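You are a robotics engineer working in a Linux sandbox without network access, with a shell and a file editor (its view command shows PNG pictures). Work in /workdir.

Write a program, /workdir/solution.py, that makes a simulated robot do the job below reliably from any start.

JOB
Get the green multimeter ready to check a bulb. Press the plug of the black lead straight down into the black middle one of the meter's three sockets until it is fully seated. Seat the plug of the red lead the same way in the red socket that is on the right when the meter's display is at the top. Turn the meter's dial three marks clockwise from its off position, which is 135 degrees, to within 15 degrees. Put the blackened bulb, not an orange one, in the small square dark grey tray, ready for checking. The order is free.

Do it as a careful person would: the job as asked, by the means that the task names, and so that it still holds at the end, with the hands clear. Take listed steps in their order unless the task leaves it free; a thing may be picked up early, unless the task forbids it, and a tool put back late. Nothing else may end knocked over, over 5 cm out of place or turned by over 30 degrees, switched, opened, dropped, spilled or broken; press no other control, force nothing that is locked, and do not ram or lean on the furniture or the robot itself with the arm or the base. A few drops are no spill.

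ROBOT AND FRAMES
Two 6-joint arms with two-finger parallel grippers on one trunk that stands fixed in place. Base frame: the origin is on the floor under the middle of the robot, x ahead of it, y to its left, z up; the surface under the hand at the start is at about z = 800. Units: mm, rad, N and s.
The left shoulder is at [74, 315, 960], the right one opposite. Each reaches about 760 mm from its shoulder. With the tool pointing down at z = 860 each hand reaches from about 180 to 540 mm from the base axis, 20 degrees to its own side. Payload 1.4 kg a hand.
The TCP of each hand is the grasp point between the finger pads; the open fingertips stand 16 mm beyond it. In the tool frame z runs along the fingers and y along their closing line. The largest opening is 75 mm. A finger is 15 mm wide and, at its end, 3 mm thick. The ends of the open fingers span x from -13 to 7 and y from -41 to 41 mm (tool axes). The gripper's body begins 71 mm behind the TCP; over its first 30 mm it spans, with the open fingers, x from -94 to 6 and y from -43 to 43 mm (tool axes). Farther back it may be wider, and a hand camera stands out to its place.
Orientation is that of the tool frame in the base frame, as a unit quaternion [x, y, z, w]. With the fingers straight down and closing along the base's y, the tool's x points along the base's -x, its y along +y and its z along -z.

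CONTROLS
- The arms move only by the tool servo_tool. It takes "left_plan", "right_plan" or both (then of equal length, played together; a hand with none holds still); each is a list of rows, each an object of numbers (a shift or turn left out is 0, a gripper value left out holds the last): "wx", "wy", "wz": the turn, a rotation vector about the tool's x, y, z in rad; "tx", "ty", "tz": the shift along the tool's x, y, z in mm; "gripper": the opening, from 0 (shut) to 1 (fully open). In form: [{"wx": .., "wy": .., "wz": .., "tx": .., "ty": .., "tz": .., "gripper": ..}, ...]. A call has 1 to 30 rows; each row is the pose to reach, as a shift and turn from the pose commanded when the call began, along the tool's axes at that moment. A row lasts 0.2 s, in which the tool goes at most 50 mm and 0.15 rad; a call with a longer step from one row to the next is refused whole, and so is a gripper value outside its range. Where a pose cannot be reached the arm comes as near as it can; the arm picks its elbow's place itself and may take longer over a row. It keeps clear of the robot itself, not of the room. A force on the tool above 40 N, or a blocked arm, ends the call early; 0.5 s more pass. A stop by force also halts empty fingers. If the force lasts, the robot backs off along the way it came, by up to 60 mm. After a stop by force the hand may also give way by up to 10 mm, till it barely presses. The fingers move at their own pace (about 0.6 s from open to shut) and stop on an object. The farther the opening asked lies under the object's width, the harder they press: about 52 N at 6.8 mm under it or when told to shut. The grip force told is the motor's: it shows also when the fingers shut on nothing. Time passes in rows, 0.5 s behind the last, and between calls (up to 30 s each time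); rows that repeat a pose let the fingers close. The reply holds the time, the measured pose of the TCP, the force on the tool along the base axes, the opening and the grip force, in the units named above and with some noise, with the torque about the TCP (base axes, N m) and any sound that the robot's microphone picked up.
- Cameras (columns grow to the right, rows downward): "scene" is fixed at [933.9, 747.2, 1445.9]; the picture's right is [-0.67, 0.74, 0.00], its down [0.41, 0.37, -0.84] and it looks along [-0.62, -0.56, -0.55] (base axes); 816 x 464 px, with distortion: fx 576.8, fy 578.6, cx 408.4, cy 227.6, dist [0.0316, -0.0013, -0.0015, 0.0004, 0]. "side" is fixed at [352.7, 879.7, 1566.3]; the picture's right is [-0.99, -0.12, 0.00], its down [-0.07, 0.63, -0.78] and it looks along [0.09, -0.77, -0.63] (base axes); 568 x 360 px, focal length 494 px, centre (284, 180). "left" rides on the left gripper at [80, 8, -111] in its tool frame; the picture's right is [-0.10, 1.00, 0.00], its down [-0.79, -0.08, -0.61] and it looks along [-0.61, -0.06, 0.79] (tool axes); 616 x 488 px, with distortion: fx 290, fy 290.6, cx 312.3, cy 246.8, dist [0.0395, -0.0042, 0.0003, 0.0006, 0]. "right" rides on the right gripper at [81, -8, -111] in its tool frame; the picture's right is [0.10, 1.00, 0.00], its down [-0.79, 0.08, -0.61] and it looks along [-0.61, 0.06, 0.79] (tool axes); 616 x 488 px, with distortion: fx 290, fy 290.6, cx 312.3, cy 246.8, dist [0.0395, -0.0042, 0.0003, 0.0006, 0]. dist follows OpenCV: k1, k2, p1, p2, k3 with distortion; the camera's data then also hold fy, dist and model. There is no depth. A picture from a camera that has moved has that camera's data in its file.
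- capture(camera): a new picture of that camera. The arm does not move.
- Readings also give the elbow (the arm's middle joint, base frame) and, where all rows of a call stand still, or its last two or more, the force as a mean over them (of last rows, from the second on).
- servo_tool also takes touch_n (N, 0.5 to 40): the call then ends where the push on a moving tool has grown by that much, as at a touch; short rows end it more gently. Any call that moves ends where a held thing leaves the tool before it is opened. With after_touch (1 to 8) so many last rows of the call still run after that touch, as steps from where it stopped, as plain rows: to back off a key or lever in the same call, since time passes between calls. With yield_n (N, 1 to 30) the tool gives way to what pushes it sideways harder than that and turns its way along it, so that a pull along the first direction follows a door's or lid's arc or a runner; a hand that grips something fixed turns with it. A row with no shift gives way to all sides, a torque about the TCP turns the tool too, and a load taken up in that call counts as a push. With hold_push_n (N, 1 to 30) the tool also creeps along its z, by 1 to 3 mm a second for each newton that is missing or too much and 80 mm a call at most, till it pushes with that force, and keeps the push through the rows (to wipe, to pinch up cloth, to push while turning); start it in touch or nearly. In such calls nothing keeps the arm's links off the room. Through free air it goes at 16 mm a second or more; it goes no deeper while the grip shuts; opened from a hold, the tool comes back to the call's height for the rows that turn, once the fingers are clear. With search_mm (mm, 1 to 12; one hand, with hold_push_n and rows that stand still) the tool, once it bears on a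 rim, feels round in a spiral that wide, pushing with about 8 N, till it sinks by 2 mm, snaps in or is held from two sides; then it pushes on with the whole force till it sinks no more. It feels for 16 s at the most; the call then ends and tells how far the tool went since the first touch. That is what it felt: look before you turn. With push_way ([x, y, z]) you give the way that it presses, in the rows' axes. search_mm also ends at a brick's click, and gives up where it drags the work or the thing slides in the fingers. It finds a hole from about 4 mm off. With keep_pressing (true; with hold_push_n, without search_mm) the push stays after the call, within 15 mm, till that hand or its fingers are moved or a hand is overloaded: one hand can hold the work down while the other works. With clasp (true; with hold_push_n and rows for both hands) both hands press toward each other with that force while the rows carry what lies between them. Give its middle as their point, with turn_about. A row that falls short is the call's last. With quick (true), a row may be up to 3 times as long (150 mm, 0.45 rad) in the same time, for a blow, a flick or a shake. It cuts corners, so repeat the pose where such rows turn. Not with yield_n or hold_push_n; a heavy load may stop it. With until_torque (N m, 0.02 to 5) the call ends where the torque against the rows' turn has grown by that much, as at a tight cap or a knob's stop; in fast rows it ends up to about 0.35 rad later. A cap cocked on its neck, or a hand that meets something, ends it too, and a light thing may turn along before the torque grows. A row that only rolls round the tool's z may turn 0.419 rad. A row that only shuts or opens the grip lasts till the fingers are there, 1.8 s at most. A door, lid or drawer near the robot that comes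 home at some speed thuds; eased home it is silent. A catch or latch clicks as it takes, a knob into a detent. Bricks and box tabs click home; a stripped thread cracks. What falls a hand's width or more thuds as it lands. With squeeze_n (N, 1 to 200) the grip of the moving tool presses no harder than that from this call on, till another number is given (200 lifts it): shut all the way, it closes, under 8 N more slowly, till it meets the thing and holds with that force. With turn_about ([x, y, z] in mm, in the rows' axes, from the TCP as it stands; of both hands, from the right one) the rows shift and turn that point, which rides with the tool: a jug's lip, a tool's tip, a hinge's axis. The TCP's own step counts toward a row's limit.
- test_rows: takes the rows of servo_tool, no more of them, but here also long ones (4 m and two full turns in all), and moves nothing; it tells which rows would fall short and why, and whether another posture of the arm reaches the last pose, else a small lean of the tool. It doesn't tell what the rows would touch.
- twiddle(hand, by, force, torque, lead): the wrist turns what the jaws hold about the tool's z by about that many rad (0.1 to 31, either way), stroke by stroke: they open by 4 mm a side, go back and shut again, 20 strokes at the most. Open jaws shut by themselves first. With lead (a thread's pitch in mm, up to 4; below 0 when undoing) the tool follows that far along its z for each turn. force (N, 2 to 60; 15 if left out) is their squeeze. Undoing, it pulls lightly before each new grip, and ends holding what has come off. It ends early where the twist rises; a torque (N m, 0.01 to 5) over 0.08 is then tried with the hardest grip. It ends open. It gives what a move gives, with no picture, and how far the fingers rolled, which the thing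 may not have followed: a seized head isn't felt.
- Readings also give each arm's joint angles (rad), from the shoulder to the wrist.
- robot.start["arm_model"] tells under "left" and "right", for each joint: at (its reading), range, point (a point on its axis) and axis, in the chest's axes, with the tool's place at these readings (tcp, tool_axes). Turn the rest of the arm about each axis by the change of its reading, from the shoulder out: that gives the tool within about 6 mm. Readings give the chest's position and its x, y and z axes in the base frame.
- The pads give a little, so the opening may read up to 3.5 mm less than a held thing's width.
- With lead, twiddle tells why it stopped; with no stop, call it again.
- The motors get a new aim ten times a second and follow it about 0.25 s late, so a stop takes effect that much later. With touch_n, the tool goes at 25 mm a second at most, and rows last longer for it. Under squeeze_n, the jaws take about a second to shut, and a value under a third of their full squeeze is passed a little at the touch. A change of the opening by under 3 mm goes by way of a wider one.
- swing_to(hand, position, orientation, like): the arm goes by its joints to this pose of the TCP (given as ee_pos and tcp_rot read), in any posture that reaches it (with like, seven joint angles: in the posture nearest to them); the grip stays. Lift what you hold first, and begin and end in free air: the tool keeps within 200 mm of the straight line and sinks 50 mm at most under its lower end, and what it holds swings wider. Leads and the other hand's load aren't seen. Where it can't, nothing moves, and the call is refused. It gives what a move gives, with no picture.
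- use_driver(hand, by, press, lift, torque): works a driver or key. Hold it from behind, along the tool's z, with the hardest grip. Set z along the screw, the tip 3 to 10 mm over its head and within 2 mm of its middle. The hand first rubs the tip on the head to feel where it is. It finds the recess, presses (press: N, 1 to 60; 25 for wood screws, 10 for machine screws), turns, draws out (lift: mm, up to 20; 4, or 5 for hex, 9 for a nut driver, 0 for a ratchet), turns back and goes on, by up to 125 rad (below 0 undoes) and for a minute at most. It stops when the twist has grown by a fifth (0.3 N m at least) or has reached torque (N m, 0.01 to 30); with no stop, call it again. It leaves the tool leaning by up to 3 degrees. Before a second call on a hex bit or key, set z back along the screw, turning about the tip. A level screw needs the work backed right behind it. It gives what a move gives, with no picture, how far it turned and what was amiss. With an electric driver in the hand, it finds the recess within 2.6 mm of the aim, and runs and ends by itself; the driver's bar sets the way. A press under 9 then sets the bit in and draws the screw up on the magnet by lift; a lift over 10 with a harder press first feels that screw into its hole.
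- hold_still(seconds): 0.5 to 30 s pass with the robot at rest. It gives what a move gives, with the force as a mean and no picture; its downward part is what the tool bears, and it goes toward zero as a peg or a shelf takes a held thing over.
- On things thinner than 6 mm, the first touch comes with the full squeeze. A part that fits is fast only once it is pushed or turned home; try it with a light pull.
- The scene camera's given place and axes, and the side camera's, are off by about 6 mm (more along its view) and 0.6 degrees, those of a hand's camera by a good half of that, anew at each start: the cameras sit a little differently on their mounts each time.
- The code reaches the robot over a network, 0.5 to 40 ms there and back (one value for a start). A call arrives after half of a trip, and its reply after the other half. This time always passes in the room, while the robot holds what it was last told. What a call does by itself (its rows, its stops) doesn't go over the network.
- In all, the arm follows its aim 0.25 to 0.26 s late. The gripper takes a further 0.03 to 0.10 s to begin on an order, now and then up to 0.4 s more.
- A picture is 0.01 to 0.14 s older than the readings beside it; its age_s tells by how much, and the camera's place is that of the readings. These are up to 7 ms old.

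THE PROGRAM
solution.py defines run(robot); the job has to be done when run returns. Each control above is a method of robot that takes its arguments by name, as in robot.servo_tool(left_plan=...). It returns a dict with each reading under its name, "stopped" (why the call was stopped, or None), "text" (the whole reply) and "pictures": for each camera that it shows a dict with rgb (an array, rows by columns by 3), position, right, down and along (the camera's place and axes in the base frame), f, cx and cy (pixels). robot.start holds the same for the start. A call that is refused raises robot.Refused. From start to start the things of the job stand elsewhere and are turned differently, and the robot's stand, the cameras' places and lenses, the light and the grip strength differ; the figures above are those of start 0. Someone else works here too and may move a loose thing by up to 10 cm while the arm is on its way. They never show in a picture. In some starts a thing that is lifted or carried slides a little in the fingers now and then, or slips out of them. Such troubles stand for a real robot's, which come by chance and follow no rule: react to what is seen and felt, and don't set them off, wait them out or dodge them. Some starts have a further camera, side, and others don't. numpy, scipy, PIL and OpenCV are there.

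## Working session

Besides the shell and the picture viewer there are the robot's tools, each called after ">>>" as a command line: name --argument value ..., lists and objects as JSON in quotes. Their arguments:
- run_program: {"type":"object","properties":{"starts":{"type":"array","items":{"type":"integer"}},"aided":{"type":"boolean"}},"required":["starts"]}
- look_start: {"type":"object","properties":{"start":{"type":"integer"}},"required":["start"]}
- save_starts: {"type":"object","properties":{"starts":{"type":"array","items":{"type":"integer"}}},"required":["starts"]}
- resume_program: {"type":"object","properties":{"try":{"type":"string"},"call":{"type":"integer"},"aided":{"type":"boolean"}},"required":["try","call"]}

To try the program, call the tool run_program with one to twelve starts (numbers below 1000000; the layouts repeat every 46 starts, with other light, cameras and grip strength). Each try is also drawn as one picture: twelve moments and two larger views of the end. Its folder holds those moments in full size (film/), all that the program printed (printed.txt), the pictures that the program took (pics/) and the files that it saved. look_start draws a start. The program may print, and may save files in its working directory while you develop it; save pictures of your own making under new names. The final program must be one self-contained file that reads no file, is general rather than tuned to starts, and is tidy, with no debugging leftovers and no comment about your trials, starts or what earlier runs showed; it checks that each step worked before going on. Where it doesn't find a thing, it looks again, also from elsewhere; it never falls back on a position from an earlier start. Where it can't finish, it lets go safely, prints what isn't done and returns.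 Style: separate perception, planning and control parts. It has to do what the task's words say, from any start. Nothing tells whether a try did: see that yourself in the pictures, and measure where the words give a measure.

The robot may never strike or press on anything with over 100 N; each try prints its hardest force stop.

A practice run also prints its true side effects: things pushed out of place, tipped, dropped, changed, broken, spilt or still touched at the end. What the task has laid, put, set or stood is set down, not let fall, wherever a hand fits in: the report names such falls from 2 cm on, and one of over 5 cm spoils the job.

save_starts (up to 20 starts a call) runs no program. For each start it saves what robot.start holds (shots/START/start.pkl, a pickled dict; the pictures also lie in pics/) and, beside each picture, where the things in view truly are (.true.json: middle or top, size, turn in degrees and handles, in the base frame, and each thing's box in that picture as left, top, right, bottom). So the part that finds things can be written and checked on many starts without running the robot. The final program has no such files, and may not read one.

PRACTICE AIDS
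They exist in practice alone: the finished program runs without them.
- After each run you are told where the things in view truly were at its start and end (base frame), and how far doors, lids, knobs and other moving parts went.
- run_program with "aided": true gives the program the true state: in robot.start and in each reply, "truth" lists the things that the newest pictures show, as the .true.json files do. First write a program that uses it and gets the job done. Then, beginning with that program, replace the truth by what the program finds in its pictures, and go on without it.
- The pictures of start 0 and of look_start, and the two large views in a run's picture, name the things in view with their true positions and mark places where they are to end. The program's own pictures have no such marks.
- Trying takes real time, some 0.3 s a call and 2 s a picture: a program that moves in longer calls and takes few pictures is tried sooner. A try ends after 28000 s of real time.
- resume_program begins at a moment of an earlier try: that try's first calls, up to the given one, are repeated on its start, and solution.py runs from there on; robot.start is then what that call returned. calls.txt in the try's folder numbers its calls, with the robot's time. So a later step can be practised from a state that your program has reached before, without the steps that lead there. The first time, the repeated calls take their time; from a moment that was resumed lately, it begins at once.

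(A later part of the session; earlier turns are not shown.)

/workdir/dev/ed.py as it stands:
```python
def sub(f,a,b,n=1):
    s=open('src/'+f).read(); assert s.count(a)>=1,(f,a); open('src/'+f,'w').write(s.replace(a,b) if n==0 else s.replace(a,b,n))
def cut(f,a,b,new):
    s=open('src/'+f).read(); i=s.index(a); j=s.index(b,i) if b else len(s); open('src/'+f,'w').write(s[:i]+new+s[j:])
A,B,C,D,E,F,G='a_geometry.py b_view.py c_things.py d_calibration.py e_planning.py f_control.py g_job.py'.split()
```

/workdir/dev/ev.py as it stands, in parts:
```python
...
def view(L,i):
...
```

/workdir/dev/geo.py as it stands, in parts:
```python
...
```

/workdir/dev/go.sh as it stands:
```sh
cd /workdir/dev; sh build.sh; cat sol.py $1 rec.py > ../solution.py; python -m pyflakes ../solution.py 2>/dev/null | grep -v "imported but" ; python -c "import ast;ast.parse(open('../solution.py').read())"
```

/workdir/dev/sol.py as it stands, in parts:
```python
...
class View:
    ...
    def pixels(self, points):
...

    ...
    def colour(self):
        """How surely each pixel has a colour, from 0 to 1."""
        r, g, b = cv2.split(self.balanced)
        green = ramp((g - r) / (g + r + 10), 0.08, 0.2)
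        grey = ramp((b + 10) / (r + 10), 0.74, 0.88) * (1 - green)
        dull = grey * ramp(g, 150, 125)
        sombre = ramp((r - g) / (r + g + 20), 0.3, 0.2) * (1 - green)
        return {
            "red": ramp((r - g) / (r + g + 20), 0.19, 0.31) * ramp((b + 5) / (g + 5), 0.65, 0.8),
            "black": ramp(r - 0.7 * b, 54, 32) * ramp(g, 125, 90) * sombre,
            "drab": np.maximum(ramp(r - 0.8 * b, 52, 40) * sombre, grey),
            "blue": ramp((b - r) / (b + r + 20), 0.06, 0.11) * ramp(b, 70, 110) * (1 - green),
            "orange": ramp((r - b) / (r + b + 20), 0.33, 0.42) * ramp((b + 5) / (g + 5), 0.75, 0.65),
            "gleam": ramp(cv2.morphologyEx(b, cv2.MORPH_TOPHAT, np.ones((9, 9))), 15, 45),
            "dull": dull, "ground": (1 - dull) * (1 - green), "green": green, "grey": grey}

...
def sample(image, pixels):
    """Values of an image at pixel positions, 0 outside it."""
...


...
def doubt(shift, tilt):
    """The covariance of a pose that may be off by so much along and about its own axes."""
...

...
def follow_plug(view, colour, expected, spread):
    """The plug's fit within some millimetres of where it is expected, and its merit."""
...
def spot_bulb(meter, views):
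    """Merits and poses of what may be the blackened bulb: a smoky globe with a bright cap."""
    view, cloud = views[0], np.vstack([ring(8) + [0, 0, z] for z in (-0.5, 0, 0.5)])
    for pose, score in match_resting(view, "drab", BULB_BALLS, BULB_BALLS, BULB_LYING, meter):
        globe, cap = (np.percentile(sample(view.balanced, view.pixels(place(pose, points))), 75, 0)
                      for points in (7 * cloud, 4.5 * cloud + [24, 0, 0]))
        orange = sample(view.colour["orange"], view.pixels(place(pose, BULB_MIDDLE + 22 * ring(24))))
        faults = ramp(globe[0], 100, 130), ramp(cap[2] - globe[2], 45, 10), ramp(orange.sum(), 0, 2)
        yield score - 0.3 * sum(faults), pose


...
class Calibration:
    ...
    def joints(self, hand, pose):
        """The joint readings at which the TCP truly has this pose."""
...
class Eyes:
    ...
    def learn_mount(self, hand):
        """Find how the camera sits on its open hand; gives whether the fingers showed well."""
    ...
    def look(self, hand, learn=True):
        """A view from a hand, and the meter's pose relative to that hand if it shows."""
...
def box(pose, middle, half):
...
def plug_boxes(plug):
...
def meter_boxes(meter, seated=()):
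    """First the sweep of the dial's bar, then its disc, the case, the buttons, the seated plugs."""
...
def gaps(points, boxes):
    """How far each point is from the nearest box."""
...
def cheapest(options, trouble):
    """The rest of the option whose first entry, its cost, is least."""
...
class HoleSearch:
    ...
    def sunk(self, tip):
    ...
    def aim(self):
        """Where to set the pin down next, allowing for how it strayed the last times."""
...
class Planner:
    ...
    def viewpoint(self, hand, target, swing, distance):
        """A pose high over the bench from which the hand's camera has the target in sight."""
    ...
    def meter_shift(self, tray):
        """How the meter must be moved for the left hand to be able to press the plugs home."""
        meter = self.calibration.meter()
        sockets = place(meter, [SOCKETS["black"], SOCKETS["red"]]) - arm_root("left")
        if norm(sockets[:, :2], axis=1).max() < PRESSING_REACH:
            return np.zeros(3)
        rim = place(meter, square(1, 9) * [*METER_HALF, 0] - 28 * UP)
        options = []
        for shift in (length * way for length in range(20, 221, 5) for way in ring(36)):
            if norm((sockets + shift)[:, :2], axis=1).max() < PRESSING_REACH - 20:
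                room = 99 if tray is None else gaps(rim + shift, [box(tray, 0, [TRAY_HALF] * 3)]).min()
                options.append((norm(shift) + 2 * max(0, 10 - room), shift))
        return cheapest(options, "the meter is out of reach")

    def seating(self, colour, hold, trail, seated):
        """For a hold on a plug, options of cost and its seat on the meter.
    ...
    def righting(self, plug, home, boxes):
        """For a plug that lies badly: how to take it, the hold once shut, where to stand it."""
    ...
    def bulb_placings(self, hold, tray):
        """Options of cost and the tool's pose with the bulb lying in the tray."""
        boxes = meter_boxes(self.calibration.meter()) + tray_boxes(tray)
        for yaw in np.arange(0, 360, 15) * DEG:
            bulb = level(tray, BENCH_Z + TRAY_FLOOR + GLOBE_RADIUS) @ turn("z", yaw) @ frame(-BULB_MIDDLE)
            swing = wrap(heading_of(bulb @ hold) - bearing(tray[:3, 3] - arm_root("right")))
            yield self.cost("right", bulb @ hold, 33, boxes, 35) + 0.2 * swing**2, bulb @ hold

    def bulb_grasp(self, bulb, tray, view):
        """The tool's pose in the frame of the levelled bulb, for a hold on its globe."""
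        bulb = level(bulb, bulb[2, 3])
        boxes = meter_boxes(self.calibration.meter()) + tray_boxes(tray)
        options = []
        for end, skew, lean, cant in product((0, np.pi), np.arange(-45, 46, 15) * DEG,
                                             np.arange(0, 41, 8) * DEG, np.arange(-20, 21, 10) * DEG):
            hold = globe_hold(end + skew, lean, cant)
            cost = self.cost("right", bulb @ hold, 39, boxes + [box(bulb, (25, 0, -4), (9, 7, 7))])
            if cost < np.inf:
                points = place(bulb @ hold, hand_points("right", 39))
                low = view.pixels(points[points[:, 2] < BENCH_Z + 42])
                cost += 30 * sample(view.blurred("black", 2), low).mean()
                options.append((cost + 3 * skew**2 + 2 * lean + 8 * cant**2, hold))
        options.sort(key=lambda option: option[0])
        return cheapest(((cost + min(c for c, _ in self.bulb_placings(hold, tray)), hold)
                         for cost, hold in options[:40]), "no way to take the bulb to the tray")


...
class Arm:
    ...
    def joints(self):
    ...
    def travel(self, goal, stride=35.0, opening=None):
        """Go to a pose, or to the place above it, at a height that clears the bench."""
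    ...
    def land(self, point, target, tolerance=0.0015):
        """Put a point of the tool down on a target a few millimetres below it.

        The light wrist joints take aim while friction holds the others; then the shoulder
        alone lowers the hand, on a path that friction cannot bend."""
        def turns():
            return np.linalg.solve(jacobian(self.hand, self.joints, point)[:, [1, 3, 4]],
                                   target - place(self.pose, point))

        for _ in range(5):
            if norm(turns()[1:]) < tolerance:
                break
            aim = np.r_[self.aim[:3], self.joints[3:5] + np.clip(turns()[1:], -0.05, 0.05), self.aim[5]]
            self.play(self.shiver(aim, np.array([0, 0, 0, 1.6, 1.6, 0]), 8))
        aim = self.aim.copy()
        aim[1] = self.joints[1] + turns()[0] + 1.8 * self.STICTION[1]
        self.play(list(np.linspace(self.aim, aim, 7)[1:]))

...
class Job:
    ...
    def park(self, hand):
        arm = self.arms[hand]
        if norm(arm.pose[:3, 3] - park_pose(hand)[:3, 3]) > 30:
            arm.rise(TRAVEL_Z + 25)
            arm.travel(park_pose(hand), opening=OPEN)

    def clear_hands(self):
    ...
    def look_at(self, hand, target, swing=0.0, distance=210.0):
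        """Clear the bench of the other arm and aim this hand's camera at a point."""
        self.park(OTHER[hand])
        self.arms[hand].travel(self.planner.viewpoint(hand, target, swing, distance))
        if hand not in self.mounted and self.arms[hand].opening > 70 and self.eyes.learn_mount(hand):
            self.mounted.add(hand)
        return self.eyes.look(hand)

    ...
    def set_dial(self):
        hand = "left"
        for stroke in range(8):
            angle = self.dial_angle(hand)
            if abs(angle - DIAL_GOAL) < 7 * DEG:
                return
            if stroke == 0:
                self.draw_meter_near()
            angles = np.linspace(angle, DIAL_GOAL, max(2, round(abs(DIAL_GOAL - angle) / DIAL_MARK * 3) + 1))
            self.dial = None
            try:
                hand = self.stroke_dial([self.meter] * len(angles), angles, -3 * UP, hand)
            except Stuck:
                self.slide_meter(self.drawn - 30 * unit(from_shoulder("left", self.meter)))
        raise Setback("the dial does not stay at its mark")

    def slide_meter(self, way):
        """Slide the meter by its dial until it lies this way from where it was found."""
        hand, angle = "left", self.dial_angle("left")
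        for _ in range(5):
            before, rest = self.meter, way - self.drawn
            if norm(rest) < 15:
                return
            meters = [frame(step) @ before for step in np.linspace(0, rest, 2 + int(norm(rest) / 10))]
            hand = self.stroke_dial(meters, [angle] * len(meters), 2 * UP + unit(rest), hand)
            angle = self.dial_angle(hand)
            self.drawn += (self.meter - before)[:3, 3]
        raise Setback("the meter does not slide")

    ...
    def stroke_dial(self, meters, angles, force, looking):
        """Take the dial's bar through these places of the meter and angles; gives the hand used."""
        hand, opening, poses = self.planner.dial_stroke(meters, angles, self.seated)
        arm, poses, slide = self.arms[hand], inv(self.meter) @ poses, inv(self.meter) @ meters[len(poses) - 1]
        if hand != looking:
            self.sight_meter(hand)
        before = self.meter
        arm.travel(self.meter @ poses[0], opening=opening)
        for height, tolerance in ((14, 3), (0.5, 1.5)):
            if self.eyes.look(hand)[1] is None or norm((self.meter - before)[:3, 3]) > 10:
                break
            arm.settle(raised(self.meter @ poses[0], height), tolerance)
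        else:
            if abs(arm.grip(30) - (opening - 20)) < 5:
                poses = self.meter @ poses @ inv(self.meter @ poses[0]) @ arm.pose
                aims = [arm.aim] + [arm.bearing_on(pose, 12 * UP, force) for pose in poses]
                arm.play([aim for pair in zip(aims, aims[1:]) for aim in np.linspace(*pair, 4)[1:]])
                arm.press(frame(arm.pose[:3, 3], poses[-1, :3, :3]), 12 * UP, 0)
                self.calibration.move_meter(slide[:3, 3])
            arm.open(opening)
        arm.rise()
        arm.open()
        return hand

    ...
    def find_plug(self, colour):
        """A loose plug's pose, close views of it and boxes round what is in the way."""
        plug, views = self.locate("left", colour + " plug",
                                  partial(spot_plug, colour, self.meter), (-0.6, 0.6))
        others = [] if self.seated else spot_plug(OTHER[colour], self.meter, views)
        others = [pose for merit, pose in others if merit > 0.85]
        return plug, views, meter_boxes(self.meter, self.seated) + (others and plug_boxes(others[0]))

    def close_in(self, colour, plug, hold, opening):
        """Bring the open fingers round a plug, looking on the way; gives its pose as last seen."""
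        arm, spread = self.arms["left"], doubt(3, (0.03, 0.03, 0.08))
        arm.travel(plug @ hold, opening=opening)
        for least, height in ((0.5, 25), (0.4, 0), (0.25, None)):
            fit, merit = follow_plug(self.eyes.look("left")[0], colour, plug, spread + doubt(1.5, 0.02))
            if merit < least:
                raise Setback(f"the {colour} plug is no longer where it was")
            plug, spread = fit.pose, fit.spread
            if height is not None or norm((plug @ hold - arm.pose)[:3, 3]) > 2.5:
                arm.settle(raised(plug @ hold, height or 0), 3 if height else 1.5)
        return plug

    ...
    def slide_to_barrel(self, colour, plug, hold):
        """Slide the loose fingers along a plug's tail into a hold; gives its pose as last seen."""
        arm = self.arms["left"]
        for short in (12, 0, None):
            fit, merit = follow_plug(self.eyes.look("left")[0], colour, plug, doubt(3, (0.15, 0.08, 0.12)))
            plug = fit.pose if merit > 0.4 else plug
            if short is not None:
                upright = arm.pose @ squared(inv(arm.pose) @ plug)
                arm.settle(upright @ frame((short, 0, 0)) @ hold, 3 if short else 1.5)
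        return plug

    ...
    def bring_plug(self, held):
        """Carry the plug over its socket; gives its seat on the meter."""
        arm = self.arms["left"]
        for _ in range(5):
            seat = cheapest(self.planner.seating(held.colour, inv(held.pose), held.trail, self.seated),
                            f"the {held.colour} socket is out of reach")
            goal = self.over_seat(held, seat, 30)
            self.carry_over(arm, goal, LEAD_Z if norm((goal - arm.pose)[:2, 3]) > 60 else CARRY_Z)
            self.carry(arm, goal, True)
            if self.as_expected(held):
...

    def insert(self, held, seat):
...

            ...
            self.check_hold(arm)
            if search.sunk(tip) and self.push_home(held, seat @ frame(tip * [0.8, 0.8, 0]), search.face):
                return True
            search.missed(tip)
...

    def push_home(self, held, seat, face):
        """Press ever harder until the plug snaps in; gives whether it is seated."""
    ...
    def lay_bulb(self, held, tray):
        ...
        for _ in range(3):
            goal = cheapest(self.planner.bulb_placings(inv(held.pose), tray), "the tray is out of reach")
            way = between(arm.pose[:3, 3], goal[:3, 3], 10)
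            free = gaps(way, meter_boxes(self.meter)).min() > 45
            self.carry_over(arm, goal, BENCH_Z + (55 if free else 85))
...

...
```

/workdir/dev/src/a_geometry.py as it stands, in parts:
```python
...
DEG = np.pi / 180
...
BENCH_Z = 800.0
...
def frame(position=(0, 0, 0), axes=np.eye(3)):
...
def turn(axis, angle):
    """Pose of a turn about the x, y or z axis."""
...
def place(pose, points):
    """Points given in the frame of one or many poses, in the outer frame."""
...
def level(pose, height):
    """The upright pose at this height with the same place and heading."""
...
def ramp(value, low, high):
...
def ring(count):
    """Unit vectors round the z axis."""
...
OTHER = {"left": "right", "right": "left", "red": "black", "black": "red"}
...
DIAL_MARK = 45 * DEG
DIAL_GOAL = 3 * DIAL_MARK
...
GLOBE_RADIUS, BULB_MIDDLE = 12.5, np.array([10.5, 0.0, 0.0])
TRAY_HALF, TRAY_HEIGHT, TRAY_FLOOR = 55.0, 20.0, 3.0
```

```bash
cd /workdir/dev; cat > e.py <<'EOF'
from ed import *
sub(B,'''            "orange": ramp((r - b) / (r + b + 20), 0.33, 0.42) * ramp((b + 5) / (g + 5), 0.75, 0.65),''','''            "orange": ramp((r - b) / (r + b + 20), 0.33, 0.42) * ramp(blueness, 0.75, 0.65),''')
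sub(B,'''ramp((b + 5) / (g + 5), 0.65, 0.8),''','''ramp(blueness, 0.65, 0.8),''')
sub(B,'''        dull = grey *''','''        blueness = (b + 5) / (g + 5)
        dull = grey *''')
sub(C,'''        orange = sample(view.colour["orange"], view.pixels(place(pose, BULB_MIDDLE + 22 * ring(24))))
''','''        around = view.pixels(place(pose, BULB_MIDDLE + 22 * ring(24)))
        orange = sample(view.colour["orange"], around)
''')
sub(E,'''                room = 99 if tray is None else gaps(rim + shift, [box(tray, 0, [TRAY_HALF] * 3)]).min()
''','''                room = np.inf if tray is None else gaps(rim + shift, [box(tray, 0, TRAY_HALF)]).min()
'''.replace("room = np.inf if tray is None else gaps(rim + shift, [box(tray, 0, TRAY_HALF)]).min()","room = np.inf if tray is None else gaps(rim + shift, [box(tray, 0, TRAY_HALF)])"))
sub(E,"2 * max(0, 10 - room), shift))","2 * max(0, 10 - np.min(room)), shift))")
sub(E,'''        for yaw in np.arange(0, 360, 15) * DEG:
            bulb = level(tray, BENCH_Z + TRAY_FLOOR + GLOBE_RADIUS) @ turn("z", yaw) @ frame(-BULB_MIDDLE)
''','''        middle = level(tray, BENCH_Z + TRAY_FLOOR + GLOBE_RADIUS)
        for yaw in np.arange(0, 360, 15) * DEG:
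            bulb = middle @ turn("z", yaw) @ frame(-BULB_MIDDLE)
''')
sub(E,'''        for end, skew, lean, cant in product((0, np.pi), np.arange(-45, 46, 15) * DEG,
                                             np.arange(0, 41, 8) * DEG, np.arange(-20, 21, 10) * DEG):
''','''        for angles in product((0, 180), range(-45, 46, 15), range(0, 41, 8), range(-20, 21, 10)):
            end, skew, lean, cant = np.radians(angles)
''')
sub(F,'''            aim = np.r_[self.aim[:3], self.joints[3:5] + np.clip(turns()[1:], -0.05, 0.05), self.aim[5]]
''','''            aim = self.aim.copy()
            aim[3:5] = self.joints[3:5] + np.clip(turns()[1:], -0.05, 0.05)
''')
sub(G,'''        self.park(OTHER[hand])
        self.arms[hand].travel(self.planner.viewpoint(hand, target, swing, distance))
        if hand not in self.mounted and self.arms[hand].opening > 70 and self.eyes.learn_mount(hand):
''','''        arm = self.arms[hand]
        self.park(OTHER[hand])
        arm.travel(self.planner.viewpoint(hand, target, swing, distance))
        if hand not in self.mounted and arm.opening > 70 and self.eyes.learn_mount(hand):
''')
sub(G,'''            angles = np.linspace(angle, DIAL_GOAL, max(2, round(abs(DIAL_GOAL - angle) / DIAL_MARK * 3) + 1))
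''','''            marks = abs(DIAL_GOAL - angle) / DIAL_MARK
            angles = np.linspace(angle, DIAL_GOAL, max(2, round(3 * marks) + 1))
''')
sub(G,'''            meters = [frame(step) @ before for step in np.linspace(0, rest, 2 + int(norm(rest) / 10))]
''','''            steps = np.linspace(0, rest, 2 + int(norm(rest) / 10))
            meters = [frame(step) @ before for step in steps]
''')
sub(G,'''        arm, poses, slide = self.arms[hand], inv(self.meter) @ poses, inv(self.meter) @ meters[len(poses) - 1]
''','''        arm = self.arms[hand]
        poses, slide = inv(self.meter) @ poses, inv(self.meter) @ meters[len(poses) - 1]
''')
sub(G,'''        return plug, views, meter_boxes(self.meter, self.seated) + (others and plug_boxes(others[0]))
''','''        boxes = plug_boxes(others[0]) if others else []
        return plug, views, meter_boxes(self.meter, self.seated) + boxes
''')
sub(G,'''            fit, merit = follow_plug(self.eyes.look("left")[0], colour, plug, spread + doubt(1.5, 0.02))
''','''            view, _ = self.eyes.look("left")
            fit, merit = follow_plug(view, colour, plug, spread + doubt(1.5, 0.02))
''')
sub(G,'''            fit, merit = follow_plug(self.eyes.look("left")[0], colour, plug, doubt(3, (0.15, 0.08, 0.12)))
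''','''            view, _ = self.eyes.look("left")
            fit, merit = follow_plug(view, colour, plug, doubt(3, (0.15, 0.08, 0.12)))
''')
sub(G,'''            seat = cheapest(self.planner.seating(held.colour, inv(held.pose), held.trail, self.seated),
                            f"the {held.colour} socket is out of reach")
''','''            seats = self.planner.seating(held.colour, inv(held.pose), held.trail, self.seated)
            seat = cheapest(seats, f"the {held.colour} socket is out of reach")
''')
sub(G,'''            if search.sunk(tip) and self.push_home(held, seat @ frame(tip * [0.8, 0.8, 0]), search.face):
''','''            hole = seat @ frame(tip * [0.8, 0.8, 0])
            if search.sunk(tip) and self.push_home(held, hole, search.face):
''')
sub(G,'''            goal = cheapest(self.planner.bulb_placings(inv(held.pose), tray), "the tray is out of reach")
''','''            goal = cheapest(self.planner.bulb_placings(inv(held.pose), tray),
                            "the tray is out of reach")
''')
EOF
python e.py; sh go.sh none.py; awk 'length>100{print FILENAME":"FNR": "$0}' src/*.py; cat fin.py; python -c "print([46*24+l for l in (11,22,13,8,10,14)],[46*25+l for l in (11,22,6,32,28,12)])"
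```

```text
# fin.py NNN : last true state of each start, from the recorded replies
from geo import *
import glob,sys
for d in sorted(glob.glob(f'/workdir/runs/{sys.argv[1]}_start*'),key=lambda s:int(s.split('start')[1])):
    if not os.path.exists(d+'/log.pkl'): print(d,'no log'); continue
    L=log(os.path.basename(d)); F={};T={}
    for n,k,o in L:
        for t in o.get('truth',[]):
            if t['name'].endswith(('plug','probe','meter','tray','ened bulb')): F.setdefault(t['name'],t); T[t['name']]=t
    m=T['green multimeter']; a=np.radians(m['yaw']); R=np.array([[np.cos(a),np.sin(a)],[-np.sin(a),np.cos(a)]]); s=''
    for c in('red','black'):
        p=T[c+' lead plug']; b=np.radians(p['yaw']-90); q=R@(np.array(p['centre'][:2])-8.4*np.array([np.cos(b),np.sin(b)])-m['centre'][:2]); s+=f" {c[0]}({q[0]:.0f},{q[1]:.0f},{p['centre'][2]:.0f})"
    b,t=T['blackened bulb'],T['small tray']; s+=f" bulb {np.hypot(*np.subtract(b['centre'],t['centre'])[:2]):.0f}/{b['centre'][2]:.0f}"
    for n in T:
        if n.endswith(('probe','meter','tray')): s+=f" {n[0]}{n.split()[-1][-5:]} {np.linalg.norm(np.subtract(T[n]['centre'],F[n]['centre'])):.0f}/{(T[n]['yaw']-F[n]['yaw']+180)%360-180:.0f}"
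    print(d.split('start')[1],s)
[1115, 1126, 1117, 1112, 1114, 1118] [1161, 1172, 1156, 1182, 1178, 1162]
```

>>> run_program --starts '[1023,1034,1115,1126,1117,1112,1114,1118]' --aided true

```text
start 1023: the program ran to its end; ended at 697 s after 345 calls; force stops 0; side effects: none; picture: runs/028_start1023/film.png
truly, at the start (base frame, mm): black lead plug middle [463.0, 221.0, 816.0], turned 11.0 degrees; green multimeter middle [463.0, 31.0, 819.0], turned -17.0 degrees; red lead plug middle [520.0, 175.0, 815.0], turned -111.0 degrees; green multimeter dial middle [458.0, 15.0, 843.0], turned to 0.0 degrees (shut 0.0, open 180.0); blackened bulb middle [530.0, -151.0, 811.0], turned -90.0 degrees; small tray middle [391.0, -193.0, 810.0], turned 161.0 degrees; relay middle [610.0, -300.0, 820.0], turned -40.0 degrees; blue ring lug middle [591.0, -426.0, 803.0], turned -85.0 degrees; green multimeter hold button middle [446.0, 64.0, 840.0], slid to -0.0 (shut 0.0, open 2.0); green multimeter light button middle [462.0, 59.0, 840.0], slid to -0.0 (shut 0.0, open 2.0); green multimeter max button middle [478.0, 54.0, 840.0], slid to -0.0 (shut 0.0, open 2.0); green ring lug middle [625.0, -414.0, 803.0], turned -89.0 degrees; black bench probe middle [628.0, 216.0, 805.0], turned 174.0 degrees; green multimeter rel button middle [495.0, 49.0, 840.0], slid to -0.0 (shut 0.0, open 2.0); relay middle [630.0, -170.0, 820.0], turned -76.0 degrees; indicator bulb middle [657.0, 332.0, 811.0], turned -50.0 degrees
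truly, at the end (base frame, mm): 
truly, parts that move: green multimeter dial turns from 0 (shut) to 180 (open) degrees: 0 at the start, 0 to 136 on the way, 135 at the end; green multimeter hold button slides from 0 (shut) to 2 (open) mm: -0 at the start, -0 to -0 on the way, -0 at the end; green multimeter light button slides from 0 (shut) to 2 (open) mm: -0 at the start, -0 to -0 on the way, -0 at the end; green multimeter max button slides from 0 (shut) to 2 (open) mm: -0 at the start, -0 to -0 on the way, -0 at the end; green multimeter rel button slides from 0 (shut) to 2 (open) mm: -0 at the start, -0 to -0 on the way, -0 at the end; left bench drawer slides from 0 (shut) to 320 (open) mm: 0 at the start, 0 to 0 on the way, 0 at the end

start 1034: the program ran to its end; ended at 832 s after 405 calls; force stops 1, the hardest at 40 N; side effects: bench meter was pushed out of place; picture: runs/028_start1034/film.png
truly, at the start (base frame, mm): black lead plug middle [722.0, 219.0, 816.0], turned -38.0 degrees; green multimeter middle [475.0, 58.0, 819.0], turned 93.0 degrees; red lead plug middle [546.0, 154.0, 815.0], turned -76.0 degrees; green multimeter dial middle [492.0, 59.0, 843.0], turned to 0.0 degrees (shut 0.0, open 180.0); blackened bulb middle [580.0, -101.0, 811.0], turned -90.0 degrees; small tray middle [452.0, -206.0, 810.0], turned 176.0 degrees; green multimeter rel button middle [448.0, 82.0, 840.0], slid to -0.0 (shut 0.0, open 2.0); green multimeter max button middle [448.0, 65.0, 840.0], slid to -0.0 (shut 0.0, open 2.0); green multimeter light button middle [449.0, 48.0, 840.0], slid to -0.0 (shut 0.0, open 2.0); blue ring lug middle [641.0, -376.0, 803.0], turned -85.0 degrees; relay middle [660.0, -250.0, 820.0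], turned -40.0 degrees; green multimeter hold button middle [450.0, 32.0, 840.0], slid to -0.0 (shut 0.0, open 2.0); left bench drawer middle [505.0, 140.0, 684.0], slid to 0.0 (shut 0.0, open 320.0); green ring lug middle [675.0, -364.0, 803.0], turned -89.0 degrees; black bench probe middle [676.0, 269.0, 805.0], turned 173.0 degrees; yellow ring lug middle [709.0, -352.0, 803.0], turned -93.0 degrees
truly, at the end (base frame, mm): black lead plug middle [492.0, -8.0, 841.0], turned -103.0 degrees; green multimeter middle [425.0, 12.0, 819.0], turned 74.0 degrees; red lead plug middle [515.0, 13.0, 841.0], turned 97.0 degrees; green multimeter dial middle [442.0, 7.0, 843.0], turned to 134.5 degrees (shut 0.0, open 180.0); blackened bulb middle [463.0, -203.0, 815.0], turned 165.0 degrees; small tray middle [452.0, -206.0, 810.0], turned 176.0 degrees; right bench drawer middle [505.0, -540.0, 684.0], slid to 0.0 (shut 0.0, open 320.0); blue ring lug middle [641.0, -376.0, 803.0], turned -85.0 degrees; green multimeter rel button middle [407.0, 43.0, 840.0], slid to -0.0 (shut 0.0, open 2.0); green multimeter max button middle [402.0, 27.0, 840.0], slid to -0.0 (shut 0.0, open 2.0); green ring lug middle [675.0, -364.0, 803.0], turned -89.0 degrees; green multimeter hold button middle [393.0, -5.0, 840.0], slid to -0.0 (shut 0.0, open 2.0); green multimeter light button middle [398.0, 11.0, 840.0], slid to -0.0 (shut 0.0, open 2.0); relay middle [660.0, -250.0, 820.0], turned -40.0 degrees; black bench probe middle [668.0, 282.0, 805.0], turned 163.0 degrees; left bench drawer middle [505.0, 140.0, 684.0], slid to 0.0 (shut 0.0, open 320.0)
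truly, parts that move: green multimeter dial turns from 0 (shut) to 180 (open) degrees: 0 at the start, 0 to 135 on the way, 134.5 at the end; green multimeter rel button slides from 0 (shut) to 2 (open) mm: -0 at the start, -0 to -0 on the way, -0 at the end; green multimeter max button slides from 0 (shut) to 2 (open) mm: -0 at the start, -0 to -0 on the way, -0 at the end; green multimeter light button slides from 0 (shut) to 2 (open) mm: -0 at the start, -0 to -0 on the way, -0 at the end; green multimeter hold button slides from 0 (shut) to 2 (open) mm: -0 at the start, -0 to -0 on the way, -0 at the end; left bench drawer slides from 0 (shut) to 320 (open) mm: 0 at the start, 0 to 0 on the way, 0 at the end; right bench drawer slides from 0 (shut) to 320 (open) mm: 0 at the start, 0 to 0 on the way, 0 at the end; tester power switch turns from -16 (shut) to 16 (open) degrees: -16 at the start, -16 to -16 on the way, -16 at the end

start 1115: the program ran to its end; ended at 3269 s after 1230 calls; force stops 0; side effects: none; picture: runs/028_start1115/film.png
truly, at the start (base frame, mm): 
truly, at the end (base frame, mm): 
truly, parts that move: green multimeter dial turns from 0 (shut) to 180 (open) degrees: 0 at the start, 0 to 135 on the way, 135 at the end; green multimeter hold button slides from 0 (shut) to 2 (open) mm: -0 at the start, -0 to -0 on the way, -0 at the end; green multimeter light button slides from 0 (shut) to 2 (open) mm: -0 at the start, -0 to -0 on the way, -0 at the end; green multimeter max button slides from 0 (shut) to 2 (open) mm: -0 at the start, -0 to -0 on the way, -0 at the end; green multimeter rel button slides from 0 (shut) to 2 (open) mm: -0 at the start, -0 to -0 on the way, -0 at the end; left bench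 drawer slides from 0 (shut) to 320 (open) mm: 0 at the start, 0 to 0 on the way, 0 at the end
Not done: the red plug is not seated (the fingers got no good hold on the red plug).

start 1126: the program ran to its end; ended at 1785 s after 765 calls; force stops 0; side effects: none; picture: runs/028_start1126/film.png
truly, at the start (base frame, mm): black lead plug middle [722.0, 219.0, 816.0], turned -38.0 degrees; green multimeter middle [475.0, 58.0, 819.0], turned 93.0 degrees; red lead plug middle [546.0, 154.0, 815.0], turned -76.0 degrees; green multimeter dial middle [492.0, 59.0, 843.0], turned to 0.0 degrees (shut 0.0, open 180.0); blackened bulb middle [580.0, -101.0, 811.0], turned -90.0 degrees; small tray middle [452.0, -206.0, 810.0], turned 176.0 degrees; green multimeter rel button middle [448.0, 82.0, 840.0], slid to -0.0 (shut 0.0, open 2.0); green multimeter max button middle [448.0, 65.0, 840.0], slid to -0.0 (shut 0.0, open 2.0); green multimeter light button middle [449.0, 48.0, 840.0], slid to -0.0 (shut 0.0, open 2.0); relay middle [660.0, -250.0, 820.0], turned -40.0 degrees; green multimeter hold button middle [450.0, 32.0, 840.0], slid to -0.0 (shut 0.0, open 2.0); left bench drawer middle [505.0, 140.0, 684.0], slid to 0.0 (shut 0.0, open 320.0); green ring lug middle [675.0, -364.0, 803.0], turned -89.0 degrees; black bench probe middle [677.0, 269.0, 805.0], turned 173.0 degrees; right bench drawer middle [505.0, -540.0, 684.0], slid to 0.0 (shut 0.0, open 320.0); indicator bulb middle [707.0, 382.0, 811.0], turned -50.0 degrees
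truly, at the end (base frame, mm): black lead plug middle [545.0, 66.0, 841.0], turned -79.0 degrees; green multimeter middle [475.0, 61.0, 819.0], turned 95.0 degrees; red lead plug middle [438.0, 177.0, 805.0], turned -102.0 degrees; green multimeter dial middle [492.0, 62.0, 843.0], turned to 134.8 degrees (shut 0.0, open 180.0); blackened bulb middle [460.0, -203.0, 815.0], turned -143.0 degrees; small tray middle [452.0, -206.0, 810.0], turned 176.0 degrees; green multimeter rel button middle [447.0, 84.0, 840.0], slid to -0.0 (shut 0.0, open 2.0); right bench drawer middle [505.0, -540.0, 684.0], slid to 0.0 (shut 0.0, open 320.0); blue ring lug middle [641.0, -376.0, 803.0], turned -85.0 degrees; green multimeter max button middle [449.0, 67.0, 840.0], slid to -0.0 (shut 0.0, open 2.0); green multimeter light button middle [450.0, 50.0, 840.0], slid to -0.0 (shut 0.0, open 2.0); green multimeter hold button middle [452.0, 33.0, 840.0], slid to -0.0 (shut 0.0, open 2.0); green ring lug middle [675.0, -364.0, 803.0], turned -89.0 degrees; relay middle [660.0, -250.0, 820.0], turned -40.0 degrees; left bench drawer middle [505.0, 140.0, 684.0], slid to 0.0 (shut 0.0, open 320.0); black bench probe middle [672.0, 303.0, 805.0], turned 163.0 degrees
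truly, parts that move: green multimeter dial turns from 0 (shut) to 180 (open) degrees: 0 at the start, 0 to 135 on the way, 134.8 at the end; green multimeter rel button slides from 0 (shut) to 2 (open) mm: -0 at the start, -0 to -0 on the way, -0 at the end; green multimeter max button slides from 0 (shut) to 2 (open) mm: -0 at the start, -0 to -0 on the way, -0 at the end; green multimeter light button slides from 0 (shut) to 2 (open) mm: -0 at the start, -0 to -0 on the way, -0 at the end; green multimeter hold button slides from 0 (shut) to 2 (open) mm: -0 at the start, -0 to -0 on the way, -0 at the end; left bench drawer slides from 0 (shut) to 320 (open) mm: 0 at the start, 0 to 0 on the way, 0 at the end; right bench drawer slides from 0 (shut) to 320 (open) mm: 0 at the start, 0 to 0 on the way, 0 at the end; tester power switch turns from -16 (shut) to 16 (open) degrees: -16 at the start, -16 to -16 on the way, -16 at the end
Not done: the red plug is not seated (the fingers got no good hold on the red plug).

start 1117: the program ran to its end; ended at 740 s after 341 calls; force stops 0; side effects: none; picture: runs/028_start1117/film.png
truly, at the start (base frame, mm): black lead plug middle [614.0, 331.0, 816.0], turned -11.0 degrees; green multimeter middle [516.0, 89.0, 819.0], turned 2.0 degrees; red lead plug middle [519.0, 245.0, 815.0], turned -102.0 degrees; green multimeter dial middle [517.0, 72.0, 843.0], turned to 0.0 degrees (shut 0.0, open 180.0); blackened bulb middle [580.0, -101.0, 811.0], turned -90.0 degrees; small tray middle [475.0, -142.0, 810.0], turned 79.0 degrees; green multimeter hold button middle [490.0, 114.0, 840.0], slid to -0.0 (shut 0.0, open 2.0); green multimeter light button middle [507.0, 115.0, 840.0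], slid to -0.0 (shut 0.0, open 2.0); green multimeter max button middle [524.0, 115.0, 840.0], slid to -0.0 (shut 0.0, open 2.0); green multimeter rel button middle [541.0, 116.0, 840.0], slid to -0.0 (shut 0.0, open 2.0); blue ring lug middle [641.0, -376.0, 803.0], turned -85.0 degrees; left bench drawer middle [505.0, 140.0, 684.0], slid to 0.0 (shut 0.0, open 320.0); relay middle [660.0, -250.0, 820.0], turned -40.0 degrees; black bench probe middle [678.0, 266.0, 805.0], turned 174.0 degrees; red bench probe middle [678.0, 154.0, 805.0], turned -174.0 degrees; right bench drawer middle [505.0, -540.0, 684.0], slid to 0.0 (shut 0.0, open 320.0)
truly, at the end (base frame, mm): black lead plug middle [516.0, 5.0, 841.0], turned 22.0 degrees; green multimeter middle [513.0, 91.0, 819.0], turned 0.0 degrees; red lead plug middle [535.0, 21.0, 841.0], turned 178.0 degrees; green multimeter dial middle [513.0, 74.0, 843.0], turned to 135.0 degrees (shut 0.0, open 180.0); blackened bulb middle [485.0, -141.0, 815.0], turned -60.0 degrees; small tray middle [475.0, -142.0, 810.0], turned 79.0 degrees; green multimeter hold button middle [488.0, 117.0, 840.0], slid to -0.0 (shut 0.0, open 2.0); green multimeter light button middle [504.0, 117.0, 840.0], slid to -0.0 (shut 0.0, open 2.0); green multimeter max button middle [521.0, 117.0, 840.0], slid to -0.0 (shut 0.0, open 2.0); green multimeter rel button middle [538.0, 117.0, 840.0], slid to -0.0 (shut 0.0, open 2.0); right bench drawer middle [505.0, -540.0, 684.0], slid to 0.0 (shut 0.0, open 320.0); blue ring lug middle [641.0, -376.0, 803.0], turned -85.0 degrees; left bench drawer middle [505.0, 140.0, 684.0], slid to 0.0 (shut 0.0, open 320.0); black bench probe middle [671.0, 266.0, 805.0], turned 172.0 degrees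; green ring lug middle [675.0, -364.0, 803.0], turned -89.0 degrees; relay middle [660.0, -250.0, 820.0], turned -40.0 degrees
truly, parts that move: green multimeter dial turns from 0 (shut) to 180 (open) degrees: 0 at the start, 0 to 135 on the way, 135 at the end; green multimeter hold button slides from 0 (shut) to 2 (open) mm: -0 at the start, -0 to -0 on the way, -0 at the end; green multimeter light button slides from 0 (shut) to 2 (open) mm: -0 at the start, -0 to -0 on the way, -0 at the end; green multimeter max button slides from 0 (shut) to 2 (open) mm: -0 at the start, -0 to -0 on the way, -0 at the end; green multimeter rel button slides from 0 (shut) to 2 (open) mm: -0 at the start, -0 to -0 on the way, -0 at the end; left bench drawer slides from 0 (shut) to 320 (open) mm: 0 at the start, 0 to 0 on the way, 0 at the end; right bench drawer slides from 0 (shut) to 320 (open) mm: 0 at the start, 0 to 0 on the way, 0 at the end; tester power switch turns from -16 (shut) to 16 (open) degrees: -16 at the start, -16 to -16 on the way, -16 at the end

start 1112: the program ran to its end; ended at 421 s after 206 calls; force stops 0; side effects: none; picture: runs/028_start1112/film.png
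truly, at the start (base frame, mm): 
truly, at the end (base frame, mm): black lead plug middle [470.0, -3.0, 841.0], turned -157.0 degrees; green multimeter middle [451.0, 64.0, 819.0], turned 17.0 degrees; red lead plug middle [493.0, 4.0, 841.0], turned -165.0 degrees; green multimeter dial middle [456.0, 48.0, 843.0], turned to 134.9 degrees (shut 0.0, open 180.0); blackened bulb middle [428.0, -269.0, 815.0], turned -27.0 degrees; small tray middle [415.0, -270.0, 810.0], turned 73.0 degrees; green multimeter hold button middle [419.0, 82.0, 840.0], slid to -0.0 (shut 0.0, open 2.0); green multimeter light button middle [435.0, 87.0, 840.0], slid to -0.0 (shut 0.0, open 2.0); green multimeter max button middle [451.0, 91.0, 840.0], slid to -0.0 (shut 0.0, open 2.0); green multimeter rel button middle [467.0, 96.0, 840.0], slid to -0.0 (shut 0.0, open 2.0); blue ring lug middle [641.0, -476.0, 803.0], turned -85.0 degrees; relay middle [660.0, -350.0, 820.0], turned -40.0 degrees; green ring lug middle [675.0, -464.0, 803.0], turned -89.0 degrees; right bench drawer middle [505.0, -640.0, 684.0], slid to 0.0 (shut 0.0, open 320.0); relay middle [680.0, -220.0, 820.0], turned -76.0 degrees
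truly, parts that move: green multimeter dial turns from 0 (shut) to 180 (open) degrees: 0 at the start, 0 to 135.4 on the way, 134.9 at the end; green multimeter hold button slides from 0 (shut) to 2 (open) mm: -0 at the start, -0 to -0 on the way, -0 at the end; green multimeter light button slides from 0 (shut) to 2 (open) mm: -0 at the start, -0 to -0 on the way, -0 at the end; green multimeter max button slides from 0 (shut) to 2 (open) mm: -0 at the start, -0 to -0 on the way, -0 at the end; green multimeter rel button slides from 0 (shut) to 2 (open) mm: -0 at the start, -0 to -0 on the way, -0 at the end; left bench drawer slides from 0 (shut) to 320 (open) mm: 0 at the start, 0 to 0 on the way, 0 at the end; right bench drawer slides from 0 (shut) to 320 (open) mm: 0 at the start, 0 to 0 on the way, 0 at the end

start 1114: the program ran to its end; ended at 706 s after 333 calls; force stops 0; side effects: none; picture: runs/028_start1114/film.png
truly, at the start (base frame, mm): black lead plug middle [525.0, 264.0, 816.0], turned 75.0 degrees; green multimeter middle [624.0, 43.0, 819.0], turned 89.0 degrees; red lead plug middle [508.0, 221.0, 816.0], turned 49.0 degrees; green multimeter dial middle [641.0, 43.0, 843.0], turned to 0.0 degrees (shut 0.0, open 180.0); blackened bulb middle [580.0, -101.0, 811.0], turned -90.0 degrees; small tray middle [404.0, -21.0, 810.0], turned 178.0 degrees; blue ring lug middle [641.0, -376.0, 803.0], turned -85.0 degrees; relay middle [660.0, -250.0, 820.0], turned -40.0 degrees; left bench drawer middle [505.0, 140.0, 684.0], slid to 0.0 (shut 0.0, open 320.0); green ring lug middle [675.0, -364.0, 803.0], turned -89.0 degrees; black bench probe middle [678.0, 266.0, 805.0], turned 174.0 degrees; green multimeter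 rel button middle [598.0, 69.0, 840.0], slid to -0.0 (shut 0.0, open 2.0); green multimeter max button middle [598.0, 52.0, 840.0], slid to -0.0 (shut 0.0, open 2.0); yellow ring lug middle [709.0, -352.0, 803.0], turned -93.0 degrees; right bench drawer middle [505.0, -540.0, 684.0], slid to 0.0 (shut 0.0, open 320.0); indicator bulb middle [707.0, 382.0, 811.0], turned -50.0 degrees
truly, at the end (base frame, mm): black lead plug middle [713.0, 40.0, 841.0], turned 72.0 degrees; green multimeter middle [627.0, 43.0, 819.0], turned 90.0 degrees; red lead plug middle [713.0, 65.0, 841.0], turned 90.0 degrees; green multimeter dial middle [644.0, 43.0, 843.0], turned to 135.1 degrees (shut 0.0, open 180.0); blackened bulb middle [414.0, -17.0, 815.0], turned -114.0 degrees; small tray middle [404.0, -21.0, 810.0], turned 178.0 degrees; blue ring lug middle [641.0, -376.0, 803.0], turned -85.0 degrees; right bench drawer middle [505.0, -540.0, 684.0], slid to 0.0 (shut 0.0, open 320.0); green ring lug middle [675.0, -364.0, 803.0], turned -89.0 degrees; relay middle [660.0, -250.0, 820.0], turned -40.0 degrees; left bench drawer middle [505.0, 140.0, 684.0], slid to 0.0 (shut 0.0, open 320.0); yellow ring lug middle [709.0, -352.0, 803.0], turned -93.0 degrees; socket wrench middle [665.0, -584.0, 806.0], turned -81.0 degrees
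truly, parts that move: green multimeter dial turns from 0 (shut) to 180 (open) degrees: 0 at the start, 0 to 136.2 on the way, 135.1 at the end; left bench drawer slides from 0 (shut) to 320 (open) mm: 0 at the start, 0 to 0 on the way, 0 at the end; green multimeter rel button slides from 0 (shut) to 2 (open) mm: -0 at the start, -0 to -0 on the way, -0 at the end; green multimeter max button slides from 0 (shut) to 2 (open) mm: -0 at the start, -0 to -0 on the way, -0 at the end; right bench drawer slides from 0 (shut) to 320 (open) mm: 0 at the start, 0 to 0 on the way, 0 at the end; green multimeter light button slides from 0 (shut) to 2 (open) mm: -0 at the start, -0 to -0 on the way, -0 at the end; green multimeter hold button slides from 0 (shut) to 2 (open) mm: -0 at the start, -0 to -0 on the way, -0 at the end; tester power switch turns from -16 (shut) to 16 (open) degrees: -16 at the start, -16 to -16 on the way, -16 at the end

start 1118: the program ran to its end; ended at 616 s after 300 calls; force stops 0; side effects: none; picture: runs/028_start1118/film.png
truly, at the start (base frame, mm): 
truly, at the end (base frame, mm): 
truly, parts that move: green multimeter dial turns from 0 (shut) to 180 (open) degrees: 0 at the start, 0 to 135 on the way, 135 at the end; green multimeter max button slides from 0 (shut) to 2 (open) mm: -0 at the start, -0 to -0 on the way, -0 at the end; green multimeter light button slides from 0 (shut) to 2 (open) mm: -0 at the start, -0 to -0 on the way, -0 at the end; green multimeter rel button slides from 0 (shut) to 2 (open) mm: -0 at the start, -0 to -0 on the way, -0 at the end; green multimeter hold button slides from 0 (shut) to 2 (open) mm: -0 at the start, -0 to -0 on the way, -0 at the end; left bench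 drawer slides from 0 (shut) to 320 (open) mm: 0 at the start, 0 to 0 on the way, 0 at the end
```

```bash
cd /workdir/dev; cat > sm.sh <<'EOF'
# sm.sh NNN [maxchars]: one line per start
for d in $(ls -dv /workdir/runs/$1_start*); do echo "${d##*start}: $(grep -E "SETBACK|CRASH|Error|righting|DRAW|pressed|pushed .*True|pushed 30|unexpected|thud|plug grasp|left the tool|stopped" $d/out.txt | sed -E 's/  */ /g; s/^[0-9]+ pressed //; s/pushed /P/; s/ True .*/ snap/; s/reply //; s/\[ /[/g; s/ \]/]/g; s/plug grasp lean /l/; s/ skew /k/; s/ trail /t/; s/ tail.*//; s/SETBACK (the )?/!/; s/righting.*/righting/; s/DRAW.*/DRAW/' | cut -c1-44 | tr '\n' ';' | cut -c1-${2:-700})"; done
EOF
sh sm.sh 028 1300; python fin.py 028
```

```text
1023: 79 l49k0t-180;[-4.9 -12.9 -0.3];[-4.7 -9.4 -0.6];[5.8 -3.4 -23.1];142 P30 False -41.11;159 unexpected;[-0.2 -2.3 -0.6];[0.2 0.8 -0.6];[1.3 2. -0.2];[0.8 -0.3 -0.4];[-0.8 0.5 -0.4];[3.3 2.1 -0.5];[1.7 -1.1 -0.2];[-2.8 -1.3 -0.6];[1.3 0.7 -1.3];[4.2 -0.6 -6.8];287 P15 snap;300 l33k0t0;[-0. 0.2 -7.7];329 P12 snap;
1034: 78 l25k50t0;[6.9 12.3 -11.2];[-5.6 1.9 -18.5];132 P30 False -23.59;141 unexpected;[11.3 5. -11.7];170 P30 False -36.29;177 unexpected;[-3.9 3.4 -17.9];196 stopped in row 6 (left hand): the force ;205 P30 False -36.22;215 unexpected;[-8.1 5. -18.3];243 P30 False -20.11;248 unexpected;[-2.3 21.9 -19.7];269 unexpected;269 !red plug did not go into its socket;292 l29k0t0;[1.8 -2.4 0.1];[2. -2.5 0.1];[-3.1 0.4 -6.2];350 P12 snap;363 l49k-50t180;[1.6 -0.8 -6.4];390 heard: snap stopped in row 6 (left hand);391 P12 snap;392 stopped in row 23 (left hand): the arm w;
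1112: 58 l41k0t-180;72 !fingers got no good hold on the red plug;82 l37k0t-180;[-1. -0.8 0.2];[2.8 -0.5 -5.2];124 P12 snap;137 l33k0t180;[-3. -0.9 -0.5];[1.1 1.8 -0.3];[1. -0.9 -6.7];192 P12 snap;
1114: 137 l41k0t0;[5.9 -3.3 -1.3];[-3.5 1.2 -1.1];[3. -0.6 -1.3];[0.1 0.5 -7.8];206 P12 snap;207 stopped in row 17 (left hand): the arm w;223 !there is no way to grip the black plug;223 righting;238 l45k0t0;[4. 0.6 -0.2];[-1.4 0.3 -7.6];290 P12 snap;
1115: 77 l49k0t-180;[-2.9 -4. 0.];[-0.5 -1.9 -0.1];[-0.1 -0.4 -0.1];[1. 3. -0.2];[3. 8.8 -0.4];[-0.8 -0.9 -0.1];[2.6 0.2 0.2];[-0.6 -1.7 -0.1];[-0.5 -1.2 -0.];[2.9 2.6 0.4];[1.1 0.2 0.1];[-2.2 0.9 -0.3];[-1.1 -0.3 -0.2];[-1.7 -5. -0.1];269 !red plug did not find its socket;284 !there is no way to grip the red plug;284 righting;300 l49k0t-180;307 !fingers got no good hold on the red plu;315 !there is no way to grip the red plug;315 righting;337 l49k0t-180;345 !fingers got no good hold on the red plu;353 !there is no way to grip the red plug;353 righting;371 l41k0t-180;380 !fingers got no good hold on the red plu;388 !there is no way to grip the red plug;388 righting;408 l41k0t-180;415 !fingers got no good hold on the red plu;425 !there is no way to grip the red plug;425 righting;434 !fingers missed the red plug;443 !there is no way to grip the red plug;443 righting;464 l37k0t-360;470 !fingers got no good hold on the red plu;478 !there is no way to grip the red plug;478 righting;496 l37k0t-360;503 !fingers got no good hold on the red plu;511 !there is no way to grip the red plug;511 righting;528 l37k0t-360;534 !fingers got no good hold on the red plu;544 !there is no way to grip the red plug;544 righting;564 l21k0t-360;572 !left hand met something;581 !there is no way to grip the red plu
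1117: 90 l41k0t-180;[-0. 3.5 1.6];[0.1 -2.6 1.5];[0.8 -2.7 1.5];[-0. -4.3 1.4];[0.1 -4.2 1.5];[4.2 3.7 1.8];[1.9 0.5 1.5];[2. 3.4 1.7];[-0.5 -0.5 1.4];[0.8 -3.3 1.5];[5.4 -0.2 -4.9];248 P12 snap;261 l49k30t0;289 unexpected;[1.2 4.8 -1.9];[3.5 -4.8 -1.7];[2.5 0.3 -6.1];327 P15 snap;
1118: 82 l45k0t-180;[2. -2.1 -0.3];[-0.5 -0.7 -0.3];[1.3 0.8 -0.2];[1.8 0.4 -0.2];[-2.2 2.3 -0.4];[-2.3 1.7 -0.5];[-1.8 1.2 -0.4];[4.3 -0.3 -6.5];197 P12 snap;198 stopped in row 16 (left hand): the arm w;219 l49k10t0;[-0.3 0.9 -1.5];[2.8 -2.2 -1.4];[2.1 0.2 -7.5];277 heard: snap stopped in row 16 (left hand;278 P15 snap;279 stopped in row 24 (left hand): the arm w;
1126: 84 l25k50t0;100 !fingers got no good hold on the red plu;114 l25k50t0;[3.5 -1.6 -1.6];[-0.4 1.5 -1.3];[-0. 0.7 -1.3];[-1. -0.7 -1.3];[4.8 -2.6 -1.6];[3.4 -2.4 -1.5];[4.9 -3. -1.7];[2.8 -2.4 -1.4];[-1.7 0.6 -1.3];[0.7 0.3 -1.4];[0.7 -1.6 -1.5];[-0.2 1.9 -1.2];[1.6 1. -1.5];[0.8 0.3 -1.3];309 !red plug did not find its socket;327 !there is no way to grip the red plug;327 righting;343 l33k0t-180;352 !fingers got no good hold on the red plu;360 !there is no way to grip the red plug;360 righting;379 l33k0t-180;388 !fingers got no good hold on the red plu;396 !there is no way to grip the red plug;396 !no way to stand a plug up;400 DRAW;436 !there is no way to grip the red plug;436 !no way to stand a plug up;444 !there is no way to grip the red plug;444 !no way to stand a plug up;448 DRAW;452 !fingers missed the red lead;462 !there is no way to grip the red plug;462 !no way to stand a plug up;466 DRAW;470 !fingers missed the red lead;481 l49k-40t180;485 !black plug is no longer where it was;492 l49k-40t180;498 !black plug is no longer where it was;505 l49k-30t180;507 !black plug is no longer where it was;513 l49k-30t180;[-1.8 -0.5 -7.3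];544 heard: snap stopped in row 17 (left hand;545 P15 snap;546 stopped in row 24 (left hand): the arm w;557 !there is no way to grip the red plug;557 !no
1023  r(21,-79,841) b(-1,-78,841) bulb 12/815 gmeter 7/5 stray 0/0 bprobe 1/0 rprobe 4/-8
1034  r(22,-79,841) b(-0,-78,841) bulb 11/815 gmeter 68/-19 stray 0/0 bprobe 15/-10 rprobe 3/0
1112  r(22,-78,841) b(-1,-78,841) bulb 13/815 gmeter 1/0 stray 0/0 rprobe 1/-2 bprobe 5/-1
1114  r(22,-78,841) b(-0,-78,841) bulb 11/815 gmeter 3/1 stray 0/0 bprobe 29/-4 rprobe 3/-3
1115  r(7,217,806) b(1,-78,841) bulb 14/815 gmeter 6/3 stray 2/0 rprobe 14/-8 bprobe 28/-14
1117  r(22,-78,841) b(-0,-78,841) bulb 10/815 gmeter 4/-2 stray 0/0 bprobe 7/-2 rprobe 27/10
1118  r(22,-79,841) b(-1,-78,841) bulb 12/815 gmeter 1/4 stray 1/0 rprobe 5/1 bprobe 1/-1
1126  r(116,19,805) b(-0,-79,841) bulb 9/815 gmeter 3/2 stray 0/0 bprobe 34/-10 rprobe 24/-6
```

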